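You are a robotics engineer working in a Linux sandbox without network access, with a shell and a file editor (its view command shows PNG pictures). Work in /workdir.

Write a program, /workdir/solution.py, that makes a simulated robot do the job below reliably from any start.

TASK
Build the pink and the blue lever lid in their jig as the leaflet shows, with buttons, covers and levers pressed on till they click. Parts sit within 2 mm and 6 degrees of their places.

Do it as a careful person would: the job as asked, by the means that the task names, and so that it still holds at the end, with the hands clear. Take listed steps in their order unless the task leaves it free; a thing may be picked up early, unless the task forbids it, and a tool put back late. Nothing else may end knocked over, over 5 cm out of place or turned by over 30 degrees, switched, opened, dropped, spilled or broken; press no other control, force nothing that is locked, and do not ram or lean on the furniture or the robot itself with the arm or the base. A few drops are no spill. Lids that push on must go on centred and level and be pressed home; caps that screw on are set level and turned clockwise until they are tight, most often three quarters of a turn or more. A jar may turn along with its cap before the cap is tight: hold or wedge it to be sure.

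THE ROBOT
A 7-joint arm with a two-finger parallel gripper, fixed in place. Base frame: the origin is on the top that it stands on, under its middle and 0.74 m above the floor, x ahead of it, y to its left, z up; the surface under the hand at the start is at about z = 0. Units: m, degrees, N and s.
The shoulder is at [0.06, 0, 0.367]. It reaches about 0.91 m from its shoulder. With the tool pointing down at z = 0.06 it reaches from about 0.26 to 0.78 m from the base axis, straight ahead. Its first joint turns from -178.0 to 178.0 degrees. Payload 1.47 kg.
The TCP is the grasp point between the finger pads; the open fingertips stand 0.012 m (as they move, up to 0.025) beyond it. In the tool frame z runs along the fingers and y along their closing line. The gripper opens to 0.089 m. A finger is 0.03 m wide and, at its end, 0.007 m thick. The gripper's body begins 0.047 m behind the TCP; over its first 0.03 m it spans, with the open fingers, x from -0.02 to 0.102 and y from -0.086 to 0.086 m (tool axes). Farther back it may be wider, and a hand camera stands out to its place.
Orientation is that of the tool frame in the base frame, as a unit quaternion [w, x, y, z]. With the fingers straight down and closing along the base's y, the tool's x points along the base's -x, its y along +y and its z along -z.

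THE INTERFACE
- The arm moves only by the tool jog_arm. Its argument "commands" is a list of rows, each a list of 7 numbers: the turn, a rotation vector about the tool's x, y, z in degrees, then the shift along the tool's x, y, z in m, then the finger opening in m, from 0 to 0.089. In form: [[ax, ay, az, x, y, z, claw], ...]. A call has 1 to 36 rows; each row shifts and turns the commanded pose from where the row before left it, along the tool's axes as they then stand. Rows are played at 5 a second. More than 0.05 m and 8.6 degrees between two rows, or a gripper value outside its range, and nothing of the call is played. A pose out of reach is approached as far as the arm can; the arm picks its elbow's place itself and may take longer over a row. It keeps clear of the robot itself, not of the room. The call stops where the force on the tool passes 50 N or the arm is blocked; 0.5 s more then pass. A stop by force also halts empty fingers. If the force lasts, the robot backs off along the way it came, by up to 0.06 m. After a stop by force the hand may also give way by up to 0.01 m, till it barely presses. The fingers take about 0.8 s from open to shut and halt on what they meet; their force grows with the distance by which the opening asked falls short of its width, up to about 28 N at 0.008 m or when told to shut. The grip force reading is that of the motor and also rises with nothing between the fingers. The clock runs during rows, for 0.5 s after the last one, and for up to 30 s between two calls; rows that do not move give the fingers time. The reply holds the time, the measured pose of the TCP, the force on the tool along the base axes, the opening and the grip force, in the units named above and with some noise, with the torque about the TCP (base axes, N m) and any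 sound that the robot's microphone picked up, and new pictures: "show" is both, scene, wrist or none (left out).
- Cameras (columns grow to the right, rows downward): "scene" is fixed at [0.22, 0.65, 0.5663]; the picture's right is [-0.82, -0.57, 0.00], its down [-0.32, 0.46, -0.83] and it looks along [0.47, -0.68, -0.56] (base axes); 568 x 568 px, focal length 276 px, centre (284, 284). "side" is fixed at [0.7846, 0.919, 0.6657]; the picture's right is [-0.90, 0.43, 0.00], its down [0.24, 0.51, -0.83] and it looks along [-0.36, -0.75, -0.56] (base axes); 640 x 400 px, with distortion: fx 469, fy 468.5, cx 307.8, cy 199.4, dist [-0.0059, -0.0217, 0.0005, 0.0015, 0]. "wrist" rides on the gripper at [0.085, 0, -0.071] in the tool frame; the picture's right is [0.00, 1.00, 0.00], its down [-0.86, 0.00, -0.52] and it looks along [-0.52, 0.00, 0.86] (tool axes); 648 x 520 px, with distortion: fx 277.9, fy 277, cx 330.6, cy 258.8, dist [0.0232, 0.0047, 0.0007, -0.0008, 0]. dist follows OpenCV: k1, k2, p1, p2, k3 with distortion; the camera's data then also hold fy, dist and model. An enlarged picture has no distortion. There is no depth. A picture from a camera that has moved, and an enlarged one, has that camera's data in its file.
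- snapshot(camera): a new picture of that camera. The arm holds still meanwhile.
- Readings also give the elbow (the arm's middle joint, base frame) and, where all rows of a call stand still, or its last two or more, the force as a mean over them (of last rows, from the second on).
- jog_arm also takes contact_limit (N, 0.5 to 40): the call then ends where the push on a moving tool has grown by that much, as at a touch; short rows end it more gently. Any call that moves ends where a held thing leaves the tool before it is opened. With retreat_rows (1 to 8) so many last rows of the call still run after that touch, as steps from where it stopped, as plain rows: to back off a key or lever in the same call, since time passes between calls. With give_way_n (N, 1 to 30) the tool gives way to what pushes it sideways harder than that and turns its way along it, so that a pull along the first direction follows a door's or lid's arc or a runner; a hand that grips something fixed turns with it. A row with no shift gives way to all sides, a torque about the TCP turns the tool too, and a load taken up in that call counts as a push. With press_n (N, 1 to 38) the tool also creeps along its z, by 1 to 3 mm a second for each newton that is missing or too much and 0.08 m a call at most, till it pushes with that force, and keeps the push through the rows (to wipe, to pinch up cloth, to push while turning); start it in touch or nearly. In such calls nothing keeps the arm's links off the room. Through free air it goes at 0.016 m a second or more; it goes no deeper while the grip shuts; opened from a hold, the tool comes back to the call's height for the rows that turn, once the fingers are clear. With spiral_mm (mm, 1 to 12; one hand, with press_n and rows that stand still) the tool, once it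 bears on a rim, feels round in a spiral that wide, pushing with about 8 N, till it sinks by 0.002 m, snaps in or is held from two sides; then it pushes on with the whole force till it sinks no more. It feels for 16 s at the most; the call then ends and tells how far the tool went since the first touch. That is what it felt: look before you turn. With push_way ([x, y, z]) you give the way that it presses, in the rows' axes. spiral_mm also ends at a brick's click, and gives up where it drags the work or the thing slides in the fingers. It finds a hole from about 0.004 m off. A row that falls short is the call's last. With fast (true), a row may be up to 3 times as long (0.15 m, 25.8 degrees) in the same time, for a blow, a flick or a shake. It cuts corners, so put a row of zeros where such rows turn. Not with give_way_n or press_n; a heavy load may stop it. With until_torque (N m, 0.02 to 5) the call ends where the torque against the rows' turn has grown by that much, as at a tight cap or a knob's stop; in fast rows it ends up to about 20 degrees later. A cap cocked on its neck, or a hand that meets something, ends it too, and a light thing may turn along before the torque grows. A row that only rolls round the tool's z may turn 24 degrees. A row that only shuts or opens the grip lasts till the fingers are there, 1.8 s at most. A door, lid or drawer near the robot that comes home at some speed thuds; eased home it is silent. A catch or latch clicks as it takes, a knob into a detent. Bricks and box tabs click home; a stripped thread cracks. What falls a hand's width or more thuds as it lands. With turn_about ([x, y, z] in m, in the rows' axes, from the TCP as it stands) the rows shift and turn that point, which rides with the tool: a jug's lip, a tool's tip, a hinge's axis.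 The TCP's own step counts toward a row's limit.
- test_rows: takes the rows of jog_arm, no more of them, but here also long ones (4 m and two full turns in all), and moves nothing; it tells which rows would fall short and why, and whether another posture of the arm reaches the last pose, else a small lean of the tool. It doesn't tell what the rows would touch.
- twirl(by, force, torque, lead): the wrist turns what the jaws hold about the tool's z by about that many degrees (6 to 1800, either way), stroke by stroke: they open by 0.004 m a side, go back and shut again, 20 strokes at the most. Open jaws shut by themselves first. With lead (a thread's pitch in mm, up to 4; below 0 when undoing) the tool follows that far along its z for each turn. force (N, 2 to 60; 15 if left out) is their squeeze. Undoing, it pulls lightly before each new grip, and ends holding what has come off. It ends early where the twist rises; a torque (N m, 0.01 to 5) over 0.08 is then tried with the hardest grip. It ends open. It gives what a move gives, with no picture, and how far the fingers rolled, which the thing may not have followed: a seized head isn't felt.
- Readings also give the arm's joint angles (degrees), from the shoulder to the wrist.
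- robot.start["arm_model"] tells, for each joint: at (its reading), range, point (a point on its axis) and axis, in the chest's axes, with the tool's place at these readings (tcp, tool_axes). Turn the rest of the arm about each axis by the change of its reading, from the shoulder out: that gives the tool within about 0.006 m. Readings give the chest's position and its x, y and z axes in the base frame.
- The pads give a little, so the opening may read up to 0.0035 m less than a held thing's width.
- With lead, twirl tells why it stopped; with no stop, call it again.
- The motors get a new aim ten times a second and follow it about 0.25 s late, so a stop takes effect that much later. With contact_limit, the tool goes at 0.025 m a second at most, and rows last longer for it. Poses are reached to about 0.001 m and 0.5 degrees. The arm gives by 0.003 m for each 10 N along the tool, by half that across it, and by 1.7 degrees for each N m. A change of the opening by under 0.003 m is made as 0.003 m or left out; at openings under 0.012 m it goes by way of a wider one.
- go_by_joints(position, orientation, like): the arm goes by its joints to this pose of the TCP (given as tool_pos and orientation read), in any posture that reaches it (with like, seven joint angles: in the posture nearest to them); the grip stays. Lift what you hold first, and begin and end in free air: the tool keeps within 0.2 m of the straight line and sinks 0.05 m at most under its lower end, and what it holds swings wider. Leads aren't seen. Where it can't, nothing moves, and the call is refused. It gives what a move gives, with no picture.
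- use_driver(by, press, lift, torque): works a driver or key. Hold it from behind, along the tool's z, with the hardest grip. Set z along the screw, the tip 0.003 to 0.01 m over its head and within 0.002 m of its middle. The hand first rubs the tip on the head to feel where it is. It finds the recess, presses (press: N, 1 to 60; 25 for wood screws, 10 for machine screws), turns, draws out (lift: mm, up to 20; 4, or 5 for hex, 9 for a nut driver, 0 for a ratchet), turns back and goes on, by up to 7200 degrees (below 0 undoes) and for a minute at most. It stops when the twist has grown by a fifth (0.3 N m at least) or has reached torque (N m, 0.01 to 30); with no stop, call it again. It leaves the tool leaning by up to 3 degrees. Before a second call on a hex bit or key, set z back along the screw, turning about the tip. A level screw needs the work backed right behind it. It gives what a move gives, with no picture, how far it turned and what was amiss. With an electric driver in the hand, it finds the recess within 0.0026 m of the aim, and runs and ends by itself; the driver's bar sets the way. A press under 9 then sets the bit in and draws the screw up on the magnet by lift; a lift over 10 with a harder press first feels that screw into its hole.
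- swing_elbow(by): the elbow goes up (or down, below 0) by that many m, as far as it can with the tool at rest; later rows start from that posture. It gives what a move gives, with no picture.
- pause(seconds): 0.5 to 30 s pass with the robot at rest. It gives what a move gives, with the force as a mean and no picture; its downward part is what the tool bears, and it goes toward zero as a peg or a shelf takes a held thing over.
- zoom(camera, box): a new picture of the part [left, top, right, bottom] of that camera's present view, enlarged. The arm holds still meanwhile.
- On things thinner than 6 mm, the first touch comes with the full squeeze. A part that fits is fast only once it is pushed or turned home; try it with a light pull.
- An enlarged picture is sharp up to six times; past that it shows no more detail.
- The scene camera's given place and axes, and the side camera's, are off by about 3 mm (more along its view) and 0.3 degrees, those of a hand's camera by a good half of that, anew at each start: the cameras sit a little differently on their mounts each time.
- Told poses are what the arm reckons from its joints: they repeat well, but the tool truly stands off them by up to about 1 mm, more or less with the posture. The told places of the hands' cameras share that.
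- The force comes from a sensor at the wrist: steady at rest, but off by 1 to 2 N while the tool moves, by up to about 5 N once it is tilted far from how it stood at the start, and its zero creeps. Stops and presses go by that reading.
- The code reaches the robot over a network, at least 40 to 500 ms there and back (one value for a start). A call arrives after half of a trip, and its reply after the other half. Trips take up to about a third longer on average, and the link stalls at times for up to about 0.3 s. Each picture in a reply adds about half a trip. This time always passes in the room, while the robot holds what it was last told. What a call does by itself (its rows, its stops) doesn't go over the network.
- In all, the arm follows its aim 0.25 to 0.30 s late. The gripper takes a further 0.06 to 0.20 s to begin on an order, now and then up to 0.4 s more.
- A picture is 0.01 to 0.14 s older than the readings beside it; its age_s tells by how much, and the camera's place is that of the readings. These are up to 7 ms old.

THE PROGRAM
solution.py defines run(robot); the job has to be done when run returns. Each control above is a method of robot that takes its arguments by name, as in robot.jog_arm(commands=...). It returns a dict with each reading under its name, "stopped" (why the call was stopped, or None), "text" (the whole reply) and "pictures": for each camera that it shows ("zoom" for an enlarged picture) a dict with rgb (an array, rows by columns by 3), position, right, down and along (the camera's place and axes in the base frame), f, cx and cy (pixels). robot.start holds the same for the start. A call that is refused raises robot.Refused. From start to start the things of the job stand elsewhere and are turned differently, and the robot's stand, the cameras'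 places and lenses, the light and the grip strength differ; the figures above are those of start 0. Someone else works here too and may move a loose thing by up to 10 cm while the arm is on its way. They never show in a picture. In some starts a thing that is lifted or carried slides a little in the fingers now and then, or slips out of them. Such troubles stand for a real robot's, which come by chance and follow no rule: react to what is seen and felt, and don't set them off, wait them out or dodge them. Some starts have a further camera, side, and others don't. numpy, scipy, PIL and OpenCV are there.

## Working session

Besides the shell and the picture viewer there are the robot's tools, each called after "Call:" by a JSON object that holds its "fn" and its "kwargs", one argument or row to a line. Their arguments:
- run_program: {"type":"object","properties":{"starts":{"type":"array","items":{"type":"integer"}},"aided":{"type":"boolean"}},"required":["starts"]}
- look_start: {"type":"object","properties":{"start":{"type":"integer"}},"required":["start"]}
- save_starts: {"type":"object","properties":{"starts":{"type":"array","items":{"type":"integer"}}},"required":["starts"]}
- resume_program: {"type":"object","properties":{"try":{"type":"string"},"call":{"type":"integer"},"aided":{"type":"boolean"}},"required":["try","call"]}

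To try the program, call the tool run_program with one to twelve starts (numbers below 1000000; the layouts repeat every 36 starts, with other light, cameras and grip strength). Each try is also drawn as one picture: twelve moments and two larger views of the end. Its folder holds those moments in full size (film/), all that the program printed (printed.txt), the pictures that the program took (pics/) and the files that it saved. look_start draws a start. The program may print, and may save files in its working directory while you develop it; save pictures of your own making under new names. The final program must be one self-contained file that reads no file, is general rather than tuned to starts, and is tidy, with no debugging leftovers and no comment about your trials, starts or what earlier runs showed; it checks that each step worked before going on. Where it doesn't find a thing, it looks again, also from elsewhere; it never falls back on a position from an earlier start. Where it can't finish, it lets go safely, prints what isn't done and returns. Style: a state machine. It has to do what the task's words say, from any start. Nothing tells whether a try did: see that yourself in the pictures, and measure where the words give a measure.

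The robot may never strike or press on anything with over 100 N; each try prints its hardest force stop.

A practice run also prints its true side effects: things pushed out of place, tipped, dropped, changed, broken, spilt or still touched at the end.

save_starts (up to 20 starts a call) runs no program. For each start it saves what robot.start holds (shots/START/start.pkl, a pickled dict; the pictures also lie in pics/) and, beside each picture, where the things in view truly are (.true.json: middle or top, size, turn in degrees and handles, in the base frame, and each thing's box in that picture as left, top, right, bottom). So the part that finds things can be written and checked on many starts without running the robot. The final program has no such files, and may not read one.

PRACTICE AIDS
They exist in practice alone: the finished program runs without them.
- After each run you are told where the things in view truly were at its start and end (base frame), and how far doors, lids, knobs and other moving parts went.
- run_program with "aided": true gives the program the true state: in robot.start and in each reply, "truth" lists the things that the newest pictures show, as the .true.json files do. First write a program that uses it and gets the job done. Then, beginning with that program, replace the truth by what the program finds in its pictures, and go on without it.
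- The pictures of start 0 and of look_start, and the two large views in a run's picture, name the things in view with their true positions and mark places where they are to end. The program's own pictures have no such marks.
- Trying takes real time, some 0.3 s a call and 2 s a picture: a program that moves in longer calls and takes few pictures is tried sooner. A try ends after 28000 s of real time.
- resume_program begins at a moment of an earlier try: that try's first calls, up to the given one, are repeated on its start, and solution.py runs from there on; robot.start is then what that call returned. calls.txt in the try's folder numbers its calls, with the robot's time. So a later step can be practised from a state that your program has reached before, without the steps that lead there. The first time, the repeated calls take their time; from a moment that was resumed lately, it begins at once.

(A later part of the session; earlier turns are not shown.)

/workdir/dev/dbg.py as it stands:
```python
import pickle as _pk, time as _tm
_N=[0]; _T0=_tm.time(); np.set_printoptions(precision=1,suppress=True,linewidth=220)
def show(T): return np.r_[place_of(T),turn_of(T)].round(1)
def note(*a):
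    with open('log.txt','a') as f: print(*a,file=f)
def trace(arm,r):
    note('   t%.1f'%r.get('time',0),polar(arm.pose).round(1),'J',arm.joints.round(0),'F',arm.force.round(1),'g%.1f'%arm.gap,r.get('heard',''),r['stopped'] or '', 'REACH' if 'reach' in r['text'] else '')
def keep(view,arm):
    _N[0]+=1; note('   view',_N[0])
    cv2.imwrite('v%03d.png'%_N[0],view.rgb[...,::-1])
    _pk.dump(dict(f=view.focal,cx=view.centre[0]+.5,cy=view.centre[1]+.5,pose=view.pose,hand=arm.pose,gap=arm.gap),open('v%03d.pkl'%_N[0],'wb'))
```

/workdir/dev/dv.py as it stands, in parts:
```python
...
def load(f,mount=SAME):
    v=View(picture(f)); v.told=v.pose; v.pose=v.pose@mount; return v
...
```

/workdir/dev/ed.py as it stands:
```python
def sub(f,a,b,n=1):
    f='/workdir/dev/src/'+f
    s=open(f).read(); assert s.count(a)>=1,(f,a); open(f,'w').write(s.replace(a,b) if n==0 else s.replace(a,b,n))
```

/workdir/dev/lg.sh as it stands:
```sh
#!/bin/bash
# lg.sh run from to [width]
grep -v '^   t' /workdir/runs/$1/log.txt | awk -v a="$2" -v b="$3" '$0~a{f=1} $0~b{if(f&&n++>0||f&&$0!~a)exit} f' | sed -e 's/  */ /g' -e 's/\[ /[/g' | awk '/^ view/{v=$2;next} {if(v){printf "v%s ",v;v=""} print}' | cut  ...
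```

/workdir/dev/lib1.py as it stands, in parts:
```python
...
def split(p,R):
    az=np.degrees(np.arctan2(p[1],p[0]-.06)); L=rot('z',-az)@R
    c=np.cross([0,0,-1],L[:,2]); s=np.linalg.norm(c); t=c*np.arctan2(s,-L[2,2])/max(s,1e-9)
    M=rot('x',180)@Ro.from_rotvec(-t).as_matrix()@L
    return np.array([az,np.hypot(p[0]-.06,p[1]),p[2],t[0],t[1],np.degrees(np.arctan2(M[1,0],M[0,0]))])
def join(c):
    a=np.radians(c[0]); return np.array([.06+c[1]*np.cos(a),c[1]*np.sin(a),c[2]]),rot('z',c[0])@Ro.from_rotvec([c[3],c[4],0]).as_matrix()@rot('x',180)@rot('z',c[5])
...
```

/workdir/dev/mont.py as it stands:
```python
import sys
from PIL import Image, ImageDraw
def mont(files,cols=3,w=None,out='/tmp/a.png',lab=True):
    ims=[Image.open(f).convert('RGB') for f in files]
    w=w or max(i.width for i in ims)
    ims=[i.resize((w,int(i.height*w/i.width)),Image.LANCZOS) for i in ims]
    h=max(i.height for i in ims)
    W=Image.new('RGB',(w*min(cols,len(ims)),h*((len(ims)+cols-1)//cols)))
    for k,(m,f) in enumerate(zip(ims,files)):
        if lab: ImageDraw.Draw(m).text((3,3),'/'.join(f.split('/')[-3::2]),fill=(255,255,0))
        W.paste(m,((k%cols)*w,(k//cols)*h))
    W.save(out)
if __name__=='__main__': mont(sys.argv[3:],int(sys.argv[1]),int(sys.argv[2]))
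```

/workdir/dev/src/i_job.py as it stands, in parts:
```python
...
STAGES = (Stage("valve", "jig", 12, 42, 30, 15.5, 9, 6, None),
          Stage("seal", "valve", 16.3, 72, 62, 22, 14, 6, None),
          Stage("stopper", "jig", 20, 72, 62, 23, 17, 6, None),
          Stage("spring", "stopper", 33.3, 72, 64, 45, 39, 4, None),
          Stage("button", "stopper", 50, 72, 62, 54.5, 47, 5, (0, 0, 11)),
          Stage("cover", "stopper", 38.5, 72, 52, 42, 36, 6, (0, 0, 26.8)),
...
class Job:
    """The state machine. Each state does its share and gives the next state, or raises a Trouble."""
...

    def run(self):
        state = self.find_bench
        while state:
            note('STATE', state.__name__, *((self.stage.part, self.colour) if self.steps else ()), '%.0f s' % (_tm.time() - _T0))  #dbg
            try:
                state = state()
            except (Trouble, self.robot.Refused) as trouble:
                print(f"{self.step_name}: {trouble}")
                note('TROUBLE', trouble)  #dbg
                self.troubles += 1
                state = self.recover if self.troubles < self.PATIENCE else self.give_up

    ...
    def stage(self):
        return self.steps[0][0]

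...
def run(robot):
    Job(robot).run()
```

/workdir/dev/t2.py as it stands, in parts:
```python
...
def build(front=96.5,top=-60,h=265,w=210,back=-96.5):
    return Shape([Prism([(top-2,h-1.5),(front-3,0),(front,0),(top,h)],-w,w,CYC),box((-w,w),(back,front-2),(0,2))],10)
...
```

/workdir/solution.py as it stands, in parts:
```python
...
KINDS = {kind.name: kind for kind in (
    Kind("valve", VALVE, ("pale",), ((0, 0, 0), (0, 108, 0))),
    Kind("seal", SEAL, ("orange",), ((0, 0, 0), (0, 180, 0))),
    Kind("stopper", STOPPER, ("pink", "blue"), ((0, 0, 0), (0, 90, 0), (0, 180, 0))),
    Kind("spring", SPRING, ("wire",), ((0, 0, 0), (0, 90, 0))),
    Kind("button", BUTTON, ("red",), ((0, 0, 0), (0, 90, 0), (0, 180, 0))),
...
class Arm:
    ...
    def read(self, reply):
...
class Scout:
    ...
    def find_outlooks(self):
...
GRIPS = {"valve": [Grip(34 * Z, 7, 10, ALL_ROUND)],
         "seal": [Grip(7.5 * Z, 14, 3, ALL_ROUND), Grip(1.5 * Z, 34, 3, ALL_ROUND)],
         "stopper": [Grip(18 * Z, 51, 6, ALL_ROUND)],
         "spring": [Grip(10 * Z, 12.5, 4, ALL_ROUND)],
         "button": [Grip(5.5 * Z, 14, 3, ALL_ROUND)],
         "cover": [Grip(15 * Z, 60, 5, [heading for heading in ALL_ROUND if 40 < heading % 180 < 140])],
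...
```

```bash
cd /workdir/dev; cat >> dbg.py <<'E'
import io as _io, base64 as _b64, zlib as _zl, os as _os
class Counted:
    def __init__(s,robot,n=0): s.robot,s.n,s.start,s.Refused=robot,n,robot.start,robot.Refused
    def __getattr__(s,name):
        def call(**k):
            s.n+=1; return getattr(s.robot,name)(**k)
        return call
class _P(_pk.Pickler):
    def persistent_id(s,o):
        if isinstance(o,Counted): return ('robot',)
        if isinstance(o,(Shape,Kind)) or isinstance(o,type) and o.__name__ in globals() and o.__module__==Job.__module__:
            for k,v in globals().items():
                if v is o: return ('g',k)
            if isinstance(o,Kind): return ('kind',o.name)
        if isinstance(o,Stage): return ('stage',o.part)
        if isinstance(o,Grip): return ('grip',*[(k,i) for k in GRIPS for i,g in enumerate(GRIPS[k]) if g is o][0])
        if isinstance(o,list) and o and isinstance(o[0],Outlook): return ('none',)
        if isinstance(o,np.ndarray) and o.size>1e5: return ('none',)
def snap(job,state):
    _os.makedirs('st',exist_ok=True)
    b=_io.BytesIO(); _P(b).dump((job,state.__name__,_N[0]))
    open('st/%03d_%s.pkl'%(job.robot.n,state.__name__),'wb').write(_zl.compress(b.getvalue()))
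def restore(robot,blob,n):
    robot=Counted(robot,n)
    class U(_pk.Unpickler):
        def persistent_load(s,p):
            return {'robot':lambda:robot,'g':lambda:globals()[p[1]],'kind':lambda:KINDS[p[1]],'none':lambda:None,
                    'stage':lambda:[t for t in STAGES if t.part==p[1]][0],'grip':lambda:GRIPS[p[1]][p[2]]}[p[0]]()
    job,name,_N[0]=U(_io.BytesIO(_zl.decompress(blob))).load()
    if job.scout: job.scout.outlooks=list(job.scout.find_outlooks())
    return job,name
def run(robot):
    job=Job(Counted(robot)); job.run(job.find_bench)
E
cat > build.py <<'E'
import sys,glob,base64
# build.py [final | extra.py ... | run call [steps] [extra.py]]
parts=[open(f).read() for f in sorted(glob.glob('/workdir/dev/src/*.py'))]
src='\n\n'.join(p.rstrip('\n')+'\n' for p in parts)
a=sys.argv[1:]
if a==['final']:
    src=''.join(l for l in src.splitlines(True) if not l.rstrip().endswith('#dbg'))
else:
    src+='\n'+open('/workdir/dev/dbg.py').read()
    if a and not a[0].endswith('.py'):
        f=sorted(glob.glob(f'/workdir/runs/{a[0]}/st/{int(a[1]):03d}_*.pkl'),key=__import__('os').path.getmtime)[0]; print(f)
        src+=f'''
def resumed(robot):
    job,name=restore(robot,_b64.b64decode({base64.b64encode(open(f,'rb').read())!r}),{int(a[1])})
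    job.steps=job.steps[:{a[2] if a[2:] and a[2].isdigit() else 99}]
    job.troubles=0
    return job,name
def run(robot):
    job,name=resumed(robot); job.run(getattr(job,name))
'''
    src+=''.join('\n'+open(f).read() for f in a if f.endswith('.py'))
compile(src,'solution.py','exec'); open('/workdir/solution.py','w').write(src)
E
python3 - <<'E'
from ed import sub
sub('i_job.py','''    def run(self):
        state = self.find_bench
        while state:
            note('STATE', state.__name__, *((self.stage.part, self.colour) if self.steps else ()), '%.0f s' % (_tm.time() - _T0))  #dbg
''','''    def run(self, state):
        while state:
            note('STATE', state.__name__, *((self.stage.part, self.colour) if self.steps else ()), '%.0f s' % (_tm.time() - _T0), 'call', self.robot.n)  #dbg
            snap(self, state)  #dbg
''')
sub('i_job.py','''    Job(robot).run()''','''    job = Job(robot)
    job.run(job.find_bench)''')
E
./lg.sh 018_start1 'STATE choose seal pink' 'STATE choose seal blue' 150; ./lg.sh 018_start1 'STATE choose cover blue' 'give_up' 200
```

```text
STATE choose seal pink 179 s
plan seal [422.8 427.1 0. 0. 0. 0. ] [49.7 560.4 29.4 -0. -0. 10.3] open 28 cost 0.1 True
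STATE approach seal pink 179 s
v22  seen seal orange [423.7 427.7 0. 0. 0. 0. ] (775, 0.95, 1.0, 0.61) w4.0; doubts [362. 448.]
plan seal [423.7 427.7 0. 0. 0. 0. ] [49.6 561.4 29.4 -0. -0. 10.4] open 28 cost 0.0 True
STATE grasp seal pink 184 s
grasped 12.3 [0.2 0.3 -0.1 0.1 -0.1 -0.1]
STATE carry seal pink 189 s
STATE insert seal pink 191 s
v23 held [0.2 -0.2 -0. ] [-0. 1.3 -0.2] 0.28; [-1.9 -0.3 2.9] [-0.1 -0.8 -0.2] 0.35;
base valve [-0.1 0. 0. ] [0. 0. 0.] 0.63
insert 0 height 55.1 off [-0.1 0.2 38.8]
v24 held [-0.1 0. 0.1] [-0. -1.3 -0. ] 0.35; [-0.2 0. 0.3] [-0. -1.5 0. ] 0.35;
base valve [-0. -0.3 0. ] [0. 0. 0.] 0.61
insert 1 height 54.8 off [-0.3 0.6 38.5]
v25 held [0.1 -0. -0.2] [-0. -1.7 0. ] 0.34; [-4.9 0.1 5.2] [0. -3.6 -0. ] 0.41;
base valve [0.1 0.2 0. ] [0. 0. 0.] 0.61
insert 2 height 48.6 off [2.6 1.4 32.3]
v26 held [-0.5 -0. -0. ] [-0. -3.9 -0. ] 0.38; [-0.4 -0. 0.2] [0. -5.1 -0. ] 0.38;
base valve [0. -0.2 0. ] [0. 0. 0.] 0.57
insert 3 height 48.9 off [-0.1 1.3 32.6]
v27 held [0.1 0. 0.3] [0.1 -1.6 -0.1] 0.40; [0.2 0. 0.2] [0.1 -1.9 -0.1] 0.40;
base valve [0.1 0.5 0. ] [0. 0. 0.] 0.59
insert 4 height 48.6 off [0.6 -0.5 32.3]
v28 held [-0.2 -0.1 0.4] [0.1 -0.3 0. ] 0.40; [0.3 -0.1 -0.2] [0.1 -0.1 0. ] 0.39;
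base valve [0.3 -0.2 0. ] [0. 0. 0.] 0.53
insert 5 height 48.3 off [0.5 2.4 32. ]
v29 held [-0.2 -0.1 0. ] [0.1 0.8 -0. ] 0.38; [1.3 0.1 -1.7] [0. 1.6 0. ] 0.41;
base valve [-0.4 0.1 0. ] [0. 0. 0.] 0.54
insert 6 height 48.0 off [-1. -0.8 31.7]
TROUBLE it does not go in
STATE recover seal pink 240 s
STATE set_down seal pink 242 s
v30  seen seal orange [135. 430.6 0. 0. 0. 0. ] (817, 0.94, 1.0, 0.66) w4.0; doubts
STATE choose seal pink 257 s
plan seal [135. 430.6 0. 0. 0. 0. ] [80.1 437.1 29.4 -0. -0. 89.9] open 28 cost 0.2 True
STATE approach seal pink 257 s
v31  seen seal orange [134.8 430.7 0. 0. 0. 0. ] (777, 0.96, 1.0, 0.61) w4.0; doubts
plan seal [134.8 430.7 0. 0. 0. 0. ] [80.1 437.2 29.4 -0. -0. 89.9] open 28 cost 0.0 True
STATE grasp seal pink 261 s
grasped 11.6 [-0.3 -0.1 0.8 -0.1 0.1 -0. ]
STATE carry seal pink 266 s
STATE insert seal pink 270 s
v32 held [-0.5 0. 0.5] [-0. 0. 0.1] 0.35; [-3.8 -0.1 5.3] [-0. -4.7 0.1] 0.48;
base valve [0.2 -0.2 0. ] [0. 0. 0.] 0.56
insert 0 height 52.0 off [0.9 1.1 35.7]
v33 held [-0.5 -0. 0.6] [0.1 -0.6 0. ] 0.47; [-0.7 -0. 0.9] [0. -0.9 0. ] 0.47;
base valve [-0.1 -0.4 0. ] [0. 0. 0.] 0.64
insert 1 height 51.0 off [1.4 1. 34.7]
v34 held [-0.2 -0. 0.3] [-0. -0.2 0. ] 0.46; [-2.3 -0.5 3.2] [0.1 -2.9 0. ] 0.37;
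base valve [-0.6 0. 0. ] [0. 0. 0.] 0.69
insert 2 height 50.4 off [4.1 3.5 34.1]
v35 held [-0.6 -0.4 0.7] [0.1 -0.3 0. ] 0.31; [-2.8 -0.2 3.8] [0.1 -3.3 0. ] 0.37;
base valve [0.5 0.3 0. ] [0. 0. 0.] 0.60
insert 3 height 47.0 off [1.6 3.8 30.7]
v36 held [-0.3 -0.1 0.4] [-0.1 -0.6 -0. ] 0.37; [-0.5 -0.2 0.7] [-0.1 -0.9 0. ] 0.36;
base valve [-0.1 0.3 0. ] [0. 0. 0.] 0.65
insert 4 height 46.5 off [2. 0.5 30.2]
v37 held [0. -0.1 0. ] [-0. -0. -0.] 0.34; [0.2 -0.1 -0.2] [-0. 0.1 0. ] 0.35;
base valve [-0.5 -0.5 0. ] [0. 0. 0.] 0.64
insert 5 height 46.4 off [2.4 1.8 30.1]
v38 held [-0.2 -0.4 0.2] [0.1 -0.1 0. ] 0.32; [0.6 -0.2 -0.8] [0.1 0.6 0. ] 0.37;
base valve [-0.3 -0.2 0. ] [0. 0. 0.] 0.64
insert 6 height 46.2 off [1.3 0.4 29.9]
TROUBLE it does not go in
STATE recover seal pink 344 s
STATE set_down seal pink 345 s
TROUBLE it slipped out of the fingers
STATE recover seal pink 354 s
STATE choose seal pink 354 s
plan seal [347.5 12.7 0. 0. 0. 0. ] [2.5 287.8 29.4 -0. -0. 87.5] open 28 cost 0.2 True
STATE approach seal pink 354 s
v39  seen seal orange [347.4 12.9 0. 0. 0. 0. ] (774, 0.95, 1.0, 0.66) w4.0; doubts [407. 61.]
plan seal [347.4 12.9 0. 0. 0. 0. ] [2.6 287.7 29.4 -0. -0. 87.4] open 28 cost 0.0 True
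STATE grasp seal pink 360 s
grasped 14.1 [-0.1 0.9 0.5 -0.2 -0. -0. ]
STATE carry seal pink 365 s
STATE insert seal pink 369 s
v40 held [-0.1 0. -0. ] [-0. 0.4 -0. ] 0.47; [0. 0. -0.2] [0. 0.6 0. ] 0.47;
base valve [0.1 0.3 0. ] [0. 0. 0.] 0.66
insert 0 height 16.4 off [1. 0.3 0.1]
STATE release seal pink 379 s
v41 seated [0.7 0.3 0. -0.1 -0.2 0. ] 0.67 240
STATE next_step seal pink 383 s
STATE choose cover blue 703 s
plan cover [252. 74.7 -0. 0. 0. 21.3] [21.2 205.9 33.8 -7. 12.1 30. ] open 74 cost 4.5 True
STATE approach cover blue 703 s
v71  seen doubts [220. -3.]
TROUBLE it is no longer where it was
STATE recover cover blue 709 s
STATE choose cover blue 710 s
v72  seen rest black [407.1 60.8 0. 0. 0. 0.2] (1798, 0.9, 1.0, 0.51) w1.9; cover blue [220.5 -4.8 -0. 0. 0. 15.2] (2294, 0.65, 1.0, 0.65) w1.4; doubts [443. 33.]
plan cover [220.5 -4.8 -0. 0. 0. 15.2] [-1.7 160.5 35.4 1.5 28. -3.1] open 74 cost 8.9 False
STATE approach cover blue 721 s
v73  seen doubts [199. -2.]
TROUBLE it is no longer where it was
STATE recover cover blue 732 s
STATE choose cover blue 734 s
v74  seen rest black [406.6 60.1 0. -0. -0. -179.8] (1766, 0.89, 1.0, 0.5) w1.9; cover blue [220.1 -4.9 -0. 0. 0. 15.1] (2016, 0.58, 1.0, 0.6) w1.4; doubts
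plan cover [220.1 -4.9 -0. 0. 0. 15.1] [-1.8 160.1 35.4 -12.7 25. 26.9] open 74 cost 9.2 False
STATE approach cover blue 743 s
v75  seen doubts [202. -13.] [238. 21.]
TROUBLE it is no longer where it was
STATE recover cover blue 751 s
STATE choose cover blue 753 s
v76  seen rest black [406.5 59.8 0. 0. 0. 0.2] (1761, 0.89, 1.0, 0.51) w1.9; cover blue [220.1 -5.1 -0. 0. 0. 15. ] (1973, 0.57, 1.0, 0.6) w1.4; doubts
plan cover [220.1 -5.1 -0. 0. 0. 15. ] [-1.8 160.1 35.4 -23.4 15.3 56.9] open 74 cost 9.5 False
STATE approach cover blue 760 s
v77  seen cover blue [220.8 -3.9 0. 0. 0. 15.1] (2329, 0.69, 1.0, 0.52) w4.0; doubts
plan cover [220.8 -3.9 0. 0. 0. 15.1] [-1.4 160.8 35.4 -23.4 15.4 56.5] open 74 cost 8.5 False
STATE grasp cover blue 770 s
grasped 59.7 [0.1 -0.2 0.3 0.1 -0.1 0.2]
STATE set_down cover blue 778 s
v78  seen cover blue [350.9 -80.3 0. 0. 0. 35. ] (2697, 0.81, 1.0, 0.48) w4.0; doubts
STATE choose cover blue 790 s
plan cover [350.9 -80.3 0. 0. 0. 35. ] [-15.4 301.7 30.8 -0. -0. 80.4] open 74 cost 0.5 True
STATE approach cover blue 790 s
v79  seen cover blue [350.7 -80.9 0. 0. 0. 34.9] (2642, 0.72, 1.0, 0.59) w3.7; doubts
plan cover [350.7 -80.9 0. 0. 0. 34.9] [-15.5 301.7 30.8 -0. -0. 80.4] open 74 cost 0.0 True
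STATE grasp cover blue 799 s
grasped 60.0 [-0.2 -0.2 0.6 -0.1 -0.2 -0.2]
STATE carry cover blue 807 s
TROUBLE the arm the held thing left the tool; the commanded pose is now the measured one
STATE recover cover blue 817 s
STATE choose cover blue 818 s
v80  seen doubts [408. 61.]
v81  seen rest black [407. 661.3 0. -0. -0. -179.9] (1725, 0.89, 1.0, 0.48) w1.8; lever pale [237.4 537.8 -0.4 4.6 -3.7 114.8] (919, 0.86, 1.0, 0.56) w1.4; doubts
v82  seen doubts
v83  seen rest black [406.7 59.7 0. 0. 0. 0.4] (1487, 0.88, 1.0, 0.44) w1.6; lever pale [441.3 34.4 11.4 -71. 64.6 -61.6] (607, 0.94, 1.0, 0.74) w1.7; doubts
v84  seen rest black [407.5 59.4 0. 0. 0. 0.2] (1212, 0.8, 1.0, 0.51) w1.4; doubts [652. 113.] [442. 32.]
v85  seen cover blue [669. 121.9 30. 72.7 -63.7 -63.7] (791, 0.43, 0.54, 0.52) w0.4; doubts
v86  seen lever pale [239. 537.9 -0.6 4.8 -2.1 114.9] (1282, 0.96, 1.0, 0.78) w1.9; doubts
v87  seen rest black [407.3 658.9 0. 0. 0. 0.1] (1274, 0.8, 1.0, 0.58) w1.4; doubts [235. 538.]
v88  seen rest black [406.4 60. 0. 0. 0. 0.1] (1747, 0.88, 1.0, 0.5) w1.9; doubts [439. 62.]
v89  seen lever pale [239.3 539.2 -0.7 4.8 -1.9 114.6] (1183, 0.89, 1.0, 0.54) w1.8; doubts
v90  seen doubts [656. 117.] [443. 62.] [427. 73.]
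v91  seen cover blue [669.2 121.6 30. 72.4 -64.2 -64.2] (965, 0.51, 0.29, 0.36) w0.1 (old); doubts
v92  seen lever pale [237.4 538.2 1.3 5.6 -4.8 114.3] (910, 0.82, 1.0, 0.59) w1.5; doubts [407. 660.]
v93  seen rest black [406.1 659.8 0. 0. 0. 0.1] (1792, 0.91, 1.0, 0.5) w1.9; doubts [236. 537.]
v94  seen lever pale [239.5 538.8 -1.1 4.2 -2.7 114.6] (1113, 0.9, 1.0, 0.56) w1.6; doubts [406. 660.]
v95  seen doubts
v96  seen doubts
v97  seen rest black [407.7 60.6 0. 0. 0. -0.2] (1716, 0.91, 1.0, 0.55) w1.7; lever pale [442.3 34.7 8.4 -73.8 61.7 -64.1] (321, 0.43, 0.97, 0.72) w1.6; doubts
v98  seen rest black [406.8 61.6 0. 0. 0. 0.4] (1127, 0.78, 1.0, 0.43) w1.2 (old); doubts [445. 34.]
v99  seen lever pale [238.3 537.4 -0.2 4.7 -1.5 115. ] (1012, 0.94, 1.0, 0.71) w1.5; rest black [406.6 660.6 0. -0. -0. -179.6] (1231, 0.82, 1.0, 0.46) w1.3 (old); doubts
v100  seen lever pale [239.6 538.3 0.9 4.8 -3.3 114.9] (908, 0.88, 1.0, 0.58) w1.3; doubts
v101  seen rest black [407.6 60.4 0. 0. 0. 0.4] (1481, 0.86, 1.0, 0.51) w1.5; cover blue [669.3 121.9 30. 72.7 -63.6 -63.6] (860, 0.51, 0.34, 0.48) w0.1 (old); lever pale [441.9 34.2 7.3 -70.8 64.4 -6
v102  seen rest black [406.5 660. 0. 0. 0. 0.2] (1769, 0.91, 1.0, 0.51) w1.9; doubts [236. 538.]
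v103  seen doubts
v104  seen lever pale [239.9 538.9 -0.1 4.2 -2.9 114.6] (1090, 0.86, 1.0, 0.57) w1.6; rest black [405.5 660.6 0. 0. 0. 0.1] (971, 0.73, 0.91, 0.53) w0.9 (old); doubts
v105  seen lever pale [238.8 537.8 -0.6 4.5 -2. 114.9] (1272, 0.93, 1.0, 0.77) w2.0; doubts
STATE inspect cover blue 973 s
v106  seen lever pale [446.1 35.1 8.5 72.6 -61.8 -61.8] (226, 0.35, 0.73, 0.4) w0.6 (old); doubts [408. 60.] [654. 104.] [646. 149.] [646. 113.]
TROUBLE it is no longer where it was
STATE recover cover blue 982 s
STATE choose cover blue 983 s
v107  seen rest black [407.9 60.4 0. 0. 0. 0.1] (1243, 0.85, 1.0, 0.49) w1.4; doubts [655. 124.] [444. 30.] [654. 93.]
v108  seen doubts [659. 119.]
v109  seen doubts [654. 122.]
v110  seen doubts [407. 61.]
v111  seen rest black [407.4 659.6 0. 0. 0. 0.2] (1296, 0.8, 1.0, 0.59) w1.5; doubts [235. 540.]
v112  seen lever pale [238.5 537.8 -0.7 5.1 -2. 114.9] (1276, 0.96, 1.0, 0.76) w1.9; doubts
v113  seen doubts
v114  seen rest black [407.3 59.3 0. 0. 0. 0.2] (1215, 0.81, 1.0, 0.51) w1.4; doubts [652. 113.] [442. 32.]
v115  seen rest black [406.8 61.1 0. -0. -0. -179.9] (1705, 0.91, 1.0, 0.52) w1.8; lever pale [441.9 35.3 8.6 -71. 64.5 -61.8] (705, 0.96, 1.0, 0.63) w1.8; doubts [654. 124.]
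v116  seen cover blue [670.1 122.3 30. 72.6 -63.9 -63.9] (830, 0.41, 0.22, 0.32) w0.0; doubts
v117  seen rest black [406.6 661.1 0. -0. -0. -179.9] (1334, 0.85, 1.0, 0.43) w1.4; lever pale [238.2 538.2 -1.3 5. -1.7 114.9] (1048, 0.95, 1.0, 0.7) w1.6; doubts
v118  seen rest black [406.5 659.6 0. -0. -0. -180. ] (1772, 0.89, 1.0, 0.51) w1.9; doubts [236. 537.]
v119  seen rest black [406.2 59.8 0. -0. -0. -180. ] (1759, 0.89, 1.0, 0.5) w1.9; doubts
v120  seen rest black [406.9 59.5 0. -0. -0. -179.9] (1765, 0.92, 1.0, 0.51) w1.9; lever pale [441.8 33.8 13.8 -74.7 62.5 -65. ] (495, 0.96, 1.0, 0.71) w1.8; cover blue [669.1 121. 30. 72.2 -64.5 -64.
v121  seen doubts [238. 543.]
v122  seen lever pale [238.8 537.8 -0.3 4.6 -2.1 114.9] (1273, 0.94, 1.0, 0.76) w2.0; doubts
v123  seen doubts
v124  seen lever pale [237.6 538.5 1.4 5.8 -5. 114. ] (907, 0.8, 1.0, 0.58) w1.5; doubts [407. 660.]
v125  seen doubts
v126  seen rest black [407.1 60.2 0. 0. 0. -0. ] (1699, 0.89, 1.0, 0.56) w1.7; lever pale [441.8 34.3 8.7 -74.3 61.4 -64.2] (311, 0.42, 0.98, 0.71) w1.6; doubts
v127  seen doubts
v128  seen rest black [406.5 659.9 0. 0. 0. 180. ] (1386, 0.84, 1.0, 0.57) w1.5; doubts
v129  seen lever pale [239.9 538.6 -0.1 4.2 -3.1 114.7] (1083, 0.85, 1.0, 0.57) w1.6; rest black [405.6 660.3 0. -0. -0. -179.9] (956, 0.73, 0.9, 0.54) w0.9 (old); doubts
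v130  seen doubts [407. 61.]
v131  seen rest black [406.5 659.6 0. -0. -0. -179.7] (1771, 0.91, 1.0, 0.5) w1.9; doubts [236. 537.]
v132  seen lever pale [237.9 537.6 -1.1 4.6 -1.3 114.8] (1008, 0.94, 1.0, 0.72) w1.5; rest black [406.2 660.5 0. 0. 0. 179.9] (1224, 0.82, 1.0, 0.45) w1.3; doubts
v133  seen lever pale [239.9 538.7 -0.8 4.1 -2.8 114.6] (1115, 0.89, 1.0, 0.57) w1.6; doubts [407. 660.]
STATE inspect cover blue 1122 s
v134  seen doubts [407. 60.] [653. 107.] [445. 32.] [646. 149.]
TROUBLE it is no longer where it was
STATE recover cover blue 1130 s
STATE choose cover blue 1132 s
v135  seen rest black [408. 60.1 0. 0. 0. 0.2] (1244, 0.84, 1.0, 0.48) w1.4; doubts [656. 122.] [445. 29.]
v136  seen doubts [656. 122.]
v137  seen doubts [407. 61.]
v138  seen rest black [407.3 659.1 0. -0. -0. -179.8] (1293, 0.8, 1.0, 0.6) w1.5; doubts [235. 540.]
v139  seen lever pale [239. 537.6 -0.8 4.8 -2. 114.9] (1278, 0.97, 1.0, 0.78) w1.9; doubts
v140  seen doubts
v141  seen rest black [407.9 59. -0. -0. -0. -179.9] (1216, 0.81, 1.0, 0.51) w1.4; doubts [652. 113.] [443. 32.]
v142  seen cover blue [668.6 121.5 30. 72.7 -63.8 -63.8] (786, 0.42, 0.54, 0.53) w0.4; doubts
v143  seen rest black [406.8 60.2 0. 0. 0. 0.2] (1718, 0.92, 1.0, 0.53) w1.8; lever pale [441.9 34.4 8.8 -71.2 64.4 -62.1] (726, 0.96, 1.0, 0.62) w1.8; doubts [654. 124.]
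v144  seen rest black [406.8 660.7 0. 0. 0. 179.7] (1341, 0.86, 1.0, 0.43) w1.4; lever pale [238.1 538. -0.9 5.1 -1.6 114.8] (1045, 0.94, 1.0, 0.7) w1.6; doubts
v145  seen rest black [405.9 659.6 0. 0. 0. 180. ] (1779, 0.9, 1.0, 0.51) w1.9; doubts [236. 537.]
v146  seen rest black [406.3 60.2 0. 0. 0. 0.2] (1772, 0.9, 1.0, 0.5) w1.9; doubts
v147  seen rest black [407.1 60.1 0. -0. -0. -179.8] (1761, 0.91, 1.0, 0.5) w1.9; lever pale [442. 34.4 13.2 -74. 62.8 -64.5] (484, 0.96, 1.0, 0.7) w1.8; cover blue [669.3 121.9 30. 72.3 -64.3 -64.3] 
v148  seen doubts [237. 543.]
v149  seen lever pale [238.8 537.8 -0.5 4.7 -2. 114.9] (1272, 0.93, 1.0, 0.77) w2.0; doubts
v150  seen doubts
v151  seen lever pale [237.9 537.9 1. 3.3 -3.4 115.5] (906, 0.82, 1.0, 0.57) w1.5; doubts [407. 660.]
v152  seen doubts
v153  seen rest black [407.7 60.1 0. 0. 0. 179.9] (1700, 0.89, 1.0, 0.55) w1.8; lever pale [442.3 34.3 8.8 -73.9 61.6 -64. ] (308, 0.41, 0.97, 0.72) w1.6; doubts
v154  seen doubts
v155  seen rest black [406.4 659.9 0. 0. 0. 180. ] (1390, 0.85, 1.0, 0.58) w1.5; doubts
v156  seen lever pale [240.1 538.5 -0.1 4.1 -3. 114.6] (1097, 0.87, 1.0, 0.58) w1.6; rest black [406.3 660.4 0. -0. -0. -180. ] (989, 0.73, 0.93, 0.53) w0.9 (old); doubts
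v157  seen doubts [407. 61.]
v158  seen rest black [406.4 659.8 0. -0. -0. -179.8] (1776, 0.91, 1.0, 0.5) w1.9; doubts [236. 537.]
v159  seen lever pale [238.2 537.7 -0.3 4.9 -1.4 114.9] (1002, 0.93, 1.0, 0.71) w1.5; rest black [406.7 660.4 0. 0. 0. -0.3] (1240, 0.84, 1.0, 0.45) w1.3; doubts
v160  seen lever pale [239.6 538.1 -0.6 4.4 -2.9 114.6] (1118, 0.89, 1.0, 0.55) w1.6; doubts [407. 659.]
STATE inspect cover blue 1262 s
v161  seen doubts [407. 60.] [654. 106.] [445. 31.] [646. 149.] [646. 113.]
TROUBLE it is no longer where it was
```

```bash
cd /workdir; python3 dev/mont.py 4 480 $(for n in 023 025 028 032 034 038 040 071 073 079 085 106; do echo runs/018_start1/v$n.png; done); awk '/STATE grasp cover blue 799/{f=1} /STATE choose cover blue 818/{exit} f' runs/018_start1/log.txt | cut -c1-150; awk '/STATE grasp seal pink 261/{f=1} /^insert 1/{if(f)exit} f' runs/018_start1/log.txt | grep '^   t' | cut -c1-130
```

```text
STATE grasp cover blue 799 s
   t661.9 [-15.6 301.4  29.9  -0.2  -0.1  80.7] J [-16.  21.  -1. 160.  -5.  -1. -77.] F [ 0.5 -0.4 -0.5] g74.9   
   t663.6 [-15.6 301.5  30.2  -0.2  -0.1  80.7] J [-16.  21.  -1. 160.  -5.  -1. -77.] F [ 0.7 -0.3 -0.4] g60.0   
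grasped 60.0 [-0.2 -0.2  0.6 -0.1 -0.2 -0.2]
   t664.6 [-15.6 301.4  91.2  -0.2  -0.1  80.7] J [-19.   4.   3. 163.  -2.  12. -79.] F [ 0.6 -0.4 -0.5] g60.0   
STATE carry cover blue 807 s
   t666.9 [-15.7 300.9 132.6  -0.2  -0.1  80.8] J [-19.  -6.   4. 163.   1.  23. -81.] F [ 0.6 -0.6 -0.8] g60.0   
   t668.8 [ 20.6 335.1 133.7   0.2   0.4  27.3] J [  8.  -1.  13. 156.   1.  25. -28.] F [ 0.6 -0.6 -0.5] g60.0   
   t670.7 [ 53.9 366.4 132.4  -0.2   0.5 -22.6] J [ 53.   4.   0. 150.  -1.  26.  23.] F [ 0.8 -0.3 -1. ] g30.4  the held thing left the tool; the com
TROUBLE the arm the held thing left the tool; the commanded pose is now the measured one
STATE recover cover blue 817 s
   t671.7 [ 53.9 366.5 132.3  -0.2   0.5 -22.6] J [ 53.   4.   1. 150.  -1.  26.  23.] F [ 0.6 -0.4 -0.4] g0.0   
   t207.1 [ 80.1 437.2  28.6   0.1  -0.1  89.9] J [ 82.  32.  -2. 134.   4.  14. -93.] F [ 0.7 -0.1 -0.1] g28.3   
   t208.2 [ 80.1 437.1  28.6   0.1  -0.1  89.9] J [ 82.  32.  -2. 134.   4.  14. -93.] F [ 0.6 -0.2 -0. ] g11.6   
   t209.2 [ 80.1 436.5  88.9   0.1  -0.1  89.9] J [ 85.  21.  -4. 136.   4.  23. -93.] F [ 0.8 -0.3 -0.6] g12.0   
   t210.2 [ 80.1 436.7 100.2   0.1  -0.1  89.9] J [ 84.  20.  -4. 136.   4.  25. -93.] F [ 0.6 -0.1 -0.2] g12.3   
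   t211.4 [ 63.7 463.7 101.1   0.2   0.   86.4] J [ 64.  23.  -0. 130.   0.  27. -87.] F [ 0.9 -0.4 -0.1] g11.6   
   t212.4 [ 63.7 463.8 101.1   0.2   0.   86.5] J [ 64.  23.  -0. 130.   0.  27. -87.] F [ 0.3 -0.2 -0.2] g12.3   
   t213.6 [ 63.8 464.2  96.3   4.7  -0.5  86.5] J [ 58.  24.   4. 130.   7.  26. -94.] F [ 0.5 -0.5 -0.2] g12.3   
   t215.7 [ 63.8 465.1  86.1   4.4  -0.6  86.4] J [ 58.  25.   4. 130.   6.  24. -94.] F [0.7 0.2 2.4] g12.0  stopped in row 8: th
   t216.5 [ 63.9 463.6  95.9   4.5  -0.3  86.3] J [ 58.  24.   4. 130.   6.  26. -94.] F [ 0.5 -0.6  0. ] g12.0   
   t217.5 [ 63.9 464.   96.3   4.5  -0.4  86.3] J [ 58.  24.   4. 130.   6.  26. -94.] F [ 0.5 -0.3 -0.4] g12.0   
   t218.6 [ 63.9 464.1  95.1   5.3  -0.3  86.4] J [ 57.  24.   5. 130.   7.  26. -95.] F [ 0.5 -0.2 -0.4] g12.0   
   t219.4 [ 63.9 462.7  95.1   5.3  -0.3  86.4] J [ 57.  24.   5. 130.   7.  26. -95.] F [ 0.7 -0.3 -0.2] g12.0   
   t220.2 [ 63.9 464.1  95.2   5.3  -0.3  86.4] J [ 57.  24.   5. 130.   7.  26. -95.] F [ 0.4 -0.1 -0.5] g12.0   
   t221.0 [ 63.9 463.9  95.    5.3  -0.3  86.4] J [ 57.  24.   5. 130.   7.  26. -95.] F [ 0.5  0.  -0.5] g12.0   
   t223.1 [ 63.8 465.1  85.8   5.2  -0.2  86.4] J [ 57.  26.   6. 129.   7.  25. -95.] F [1.4 0.6 1.7] g12.3  stopped in row 8: th
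```

View /tmp/a.png

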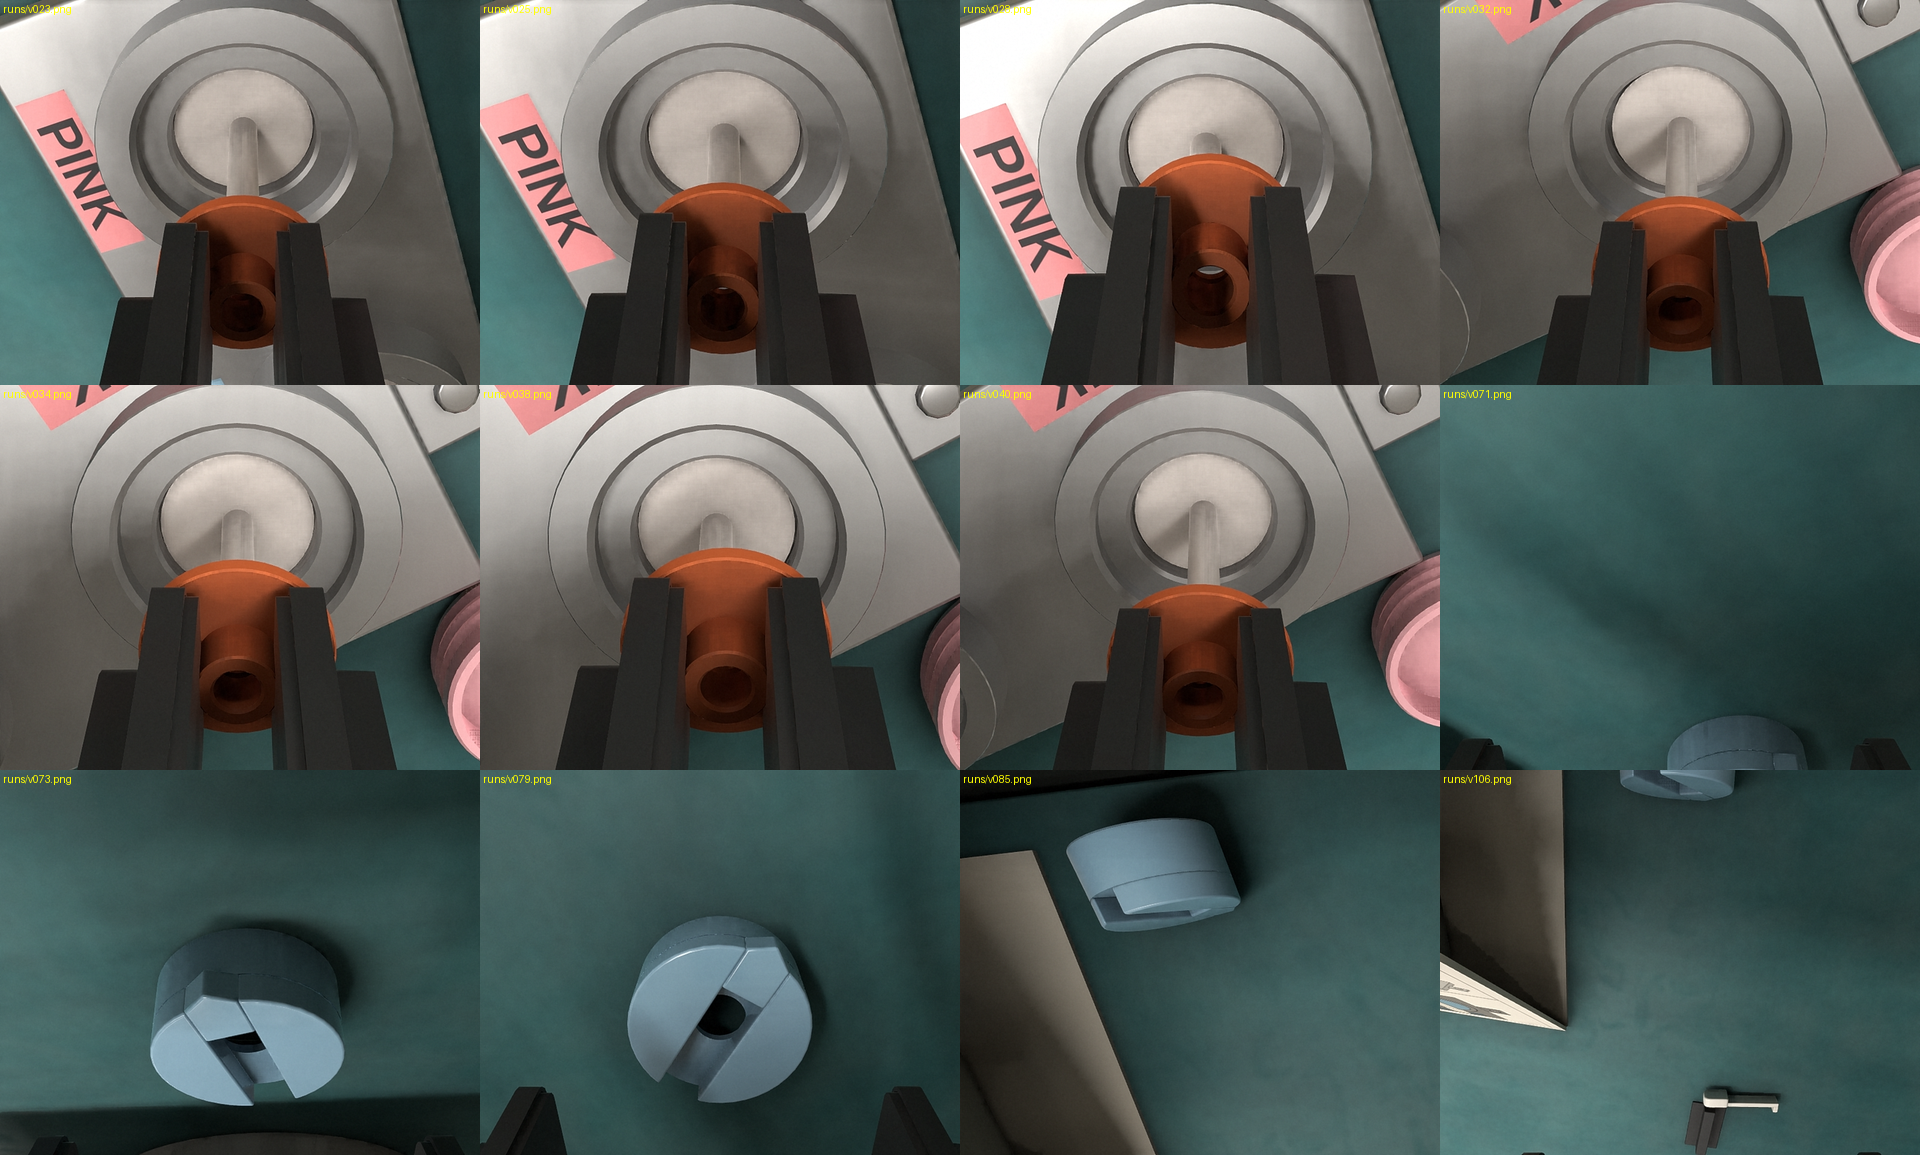

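```bash
cd /workdir/runs; cat > ../dev/stat.py <<'E'
import sys,re,glob,collections
for d in sorted(sum((glob.glob(f'/workdir/runs/{a}*') for a in sys.argv[1:]),[])):
    out=collections.OrderedDict(); cur=None
    for l in open(d+'/log.txt'):
        w=l.split()
        if l.startswith('STATE') and len(w)>4:
            cur=out.setdefault(w[2]+' '+w[3][0],[])
            if w[1] in('set_down','inspect'): cur.append(w[1].upper())
        elif l.startswith('grasped'): cur.append('g%.1f'%float(w[1]))
        elif l.startswith('insert'): cur.append(w[3])
        elif l.startswith('seated'): cur.append('s'+w[-2])
        elif l.startswith('pressed'): cur.append('p%s/%s'%(w[1],w[3]))
        elif l.startswith('TROUBLE'): cur.append('!'+' '.join(w[1:])[:28]+'!')
    print(d.split('/')[-1],' | '.join(k+': '+' '.join(v) for k,v in out.items() if v))
E
python3 ../dev/stat.py 017 018 | cut -c1-1300
```

```text
017_start0 valve p: g6.7 17.9 12.4 s0.69 | valve b: g6.7 12.5 s0.71 | seal p: g14.1 53.9 55.3 55.0 53.9 15.0 s0.70 | seal b: g13.6 15.3 s0.67 | stopper p: g50.9 19.9 s0.62 | stopper b: g50.4 19.7 s0.63 | spring p: !it is no longer where it was! g12.8 55.9 55.1 54.9 55.2 55.2 55.1 55.1 55.0 38.3 s0.10 !it is not in its place! !not everything could be foun! !not everything could be foun! !not everything could be foun! !not everything could be foun! !not everything could be foun!
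017_start2 valve p: g0.0 !the fingers did not close on! !it is no longer where it was! g6.8 12.5 s0.66 | valve b: g6.8 12.4 s0.69 | seal p: g14.0 !the arm stopped in row 1: th! g13.2 56.2 56.4 18.7 s0.59 | seal b: g14.0 15.8 s0.62 | stopper p: g50.4 19.8 s0.65 | stopper b: g50.8 19.9 s0.63 | spring p: !it is no longer where it was! g12.4 56.8 56.9 43.0 s0.45 | spring b: !it is no longer where it was! !it is no longer where it was! g12.4 39.0 s0.43 | button p: g13.6 51.0 s0.71 p1/24.5 | button b: g14.0 50.5 s0.77 p1/19.8 | cover p: g60.0 38.7 s0.62 | cover b: g60.0 39.4 s0.55 p1/0.0 | lever p: g18.0 61.8 s0.50 p1/24.4 | lever b: !the hand cannot get at it! !the hand cannot get at it! !the hand cannot get at it! !the hand cannot get at it! !the hand cannot get at it! !the hand cannot get at it! !the hand cannot get at it!
018_start0 valve p: g6.7 12.4 s0.69 | valve b: g6.7 !the arm stopped in row 2: th! g6.7 12.4 s0.66 | seal p: g13.6 15.6 s0.72 | seal b: g13.6 15.8 s0.67 | stopper p: g49.9 19.9 s0.63 | stopper b: g50.4 19.9 s0.64 | spring p: g12.5 39.0 s0.48 | spring b: g12.5 SET_DOWN g12.8 38.7 s0.58 | button p: g14.1 51.1 s0.74 p1/23.8 | button b: g13.6 56.7 56.5 56.1 57.4 55.8 57.4 57.0 !it does not go in! SET_DOWN g14.1 55.9 56.2 50.3 s0.81 p1/10.0 | cover p: g59.5 SET_DOWN g59.5 39.5 s0.66 p1/20.2 | cover b: g59.5 38.4 s0.59 | lever p: g17.9 65.2 65.0 64.6 70.2 70.3 69.9 64.8 69.9 64.7 69.9 69.9 !it does not go in! SET_DOWN g17.9 61.6 s0.52 p1/18.6 | lever b: g17.9 71.4 65.5 65.1 70.2 70.0 69.9 65.3 61.9 s0.59 p1/30.7
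018_start1 valve p: g6.8 12.4 s0.66 | valve b: g6.8 12.3 s0.67 | seal p: g12.3 55.1 54.8 48.6 48.9 48.6 48.3 48.0 !it does not go in! SET_DOWN g11.6 52.0 51.0 50.4 47.0 46.5 46.4 46.2 !it does not go in! SET_DOWN !it slipped out of the finger! g14.1 16.4 s0.67 | seal b: g12.3 15.5 s0.71 | stopper p: g50.3 19.7 s0.61 | stopper b: g50.7 19.8 s0.63 | spring p: g12.7 38.9 s0.57 | spring b: g12.7 SET_DOWN g12.7 38.3 s0.51 | button p: g13.7 56.3 50.8 s0.70 p1/29.5 | button b: g13.7 51.0 s0.76 p1/12.4 | cover p: g59.7 42.7 39.3 s0.65 p1/17.4 | cover b: !it is no longer where it was! !it is no longer where it was! !it is no longer where it was! g59.7 SET_DOWN g60.0 !the arm the held thing left ! INSPECT !it is no longer where it was! INSPECT !it is no longer where it was! INSPECT !it is no longer where it was!
018_start2 valve p: g6.8 12.4 s0.67 | valve b: g6.8 12.6 s0.66 | seal p: g14.0 15.5 s0.68 | seal b: g13.6 15.4 s0.67 | stopper p: g50.0 19.6 s0.64 | stopper b: g50.8 19.7 s0.62 | spring p: g12.4 38.7 s0.50 | spring b: g12.4 39.2 s0.51 | button p: g13.6 50.8 s0.74 p1/23.6 | button b: g14.0 56.0 55.9 55.9 57.3 50.7 s0.77 p1/25.8 | cover p: g59.6 39.6 s0.60 p1/13.2 | cover b: g59.6 39.6 s0.58 p1/0.0 | lever p: g18.0 62.2 s0.55 p1/24.9 | lever b: g18.0 !there is no free way for the! SET_DOWN g18.0 59.7 s0.56 p1/16.2
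018_start3 valve p: g6.8 12.2 s0.64 | valve b: g6.8 12.4 s0.66 | seal p: g13.3 14.7 s0.62 | seal b: g11.9 SET_DOWN g11.9 16.0 s0.65 | stopper p: g50.4 19.7 s0.62 | stopper b: g50.8 19.6 s0.59 | spring p: g12.2 39.7 s0.47 | spring b: g13.0 38.9 s0.49 | button p: g13.7 51.1 s0.72 p1/18.5 | button b: INSPECT !the hand cannot get at it! INSPECT !the hand cannot get at it! INSPECT !the hand cannot get at it! INSPECT !the hand cannot get at it! INSPECT !the hand cannot get at it! INSPECT !the hand cannot get at it! INSPECT !the hand cannot get at it!
018_start4 valve p: g6.7 12.4 s0.65 | valve b: g6.7 17.5 12.3 s0.64 | seal p: g13.5 16.0 s0.58 | seal b: g12.4 56.4 18.3 s0.51 | stopper p: g50.8 19.6 s0.50 | stopper b: g50.0 19.6 s0.51 | spring p: g12.7 38.0 s0.46 | spring b: g12.4 38.8 s0.50 | button p: g14.0 56.5 56.8 57.7 56.7 56.2 57.5 50.5 s0.63 p1/26.0 | button b: g14.0 50.7 s0.68 p1/28.4 | cover p: g59.7 39.3 s0.58 p1/13.9 | cover b: g59.7 39.5 s0.63 p1/21.1 | lever p: g18.1 61.8 s0.48 p1/12.9 | lever b: g66.4 SET_DOWN g18.1 62.0 s0.55 p1/28.7
018_start5 valve p: !there is no free way for the! !there is no free way for the! !there is no free way for the! !there is no free way for the! !there is no free way for the! !there is no free way for the! !there is no free way for the!
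```

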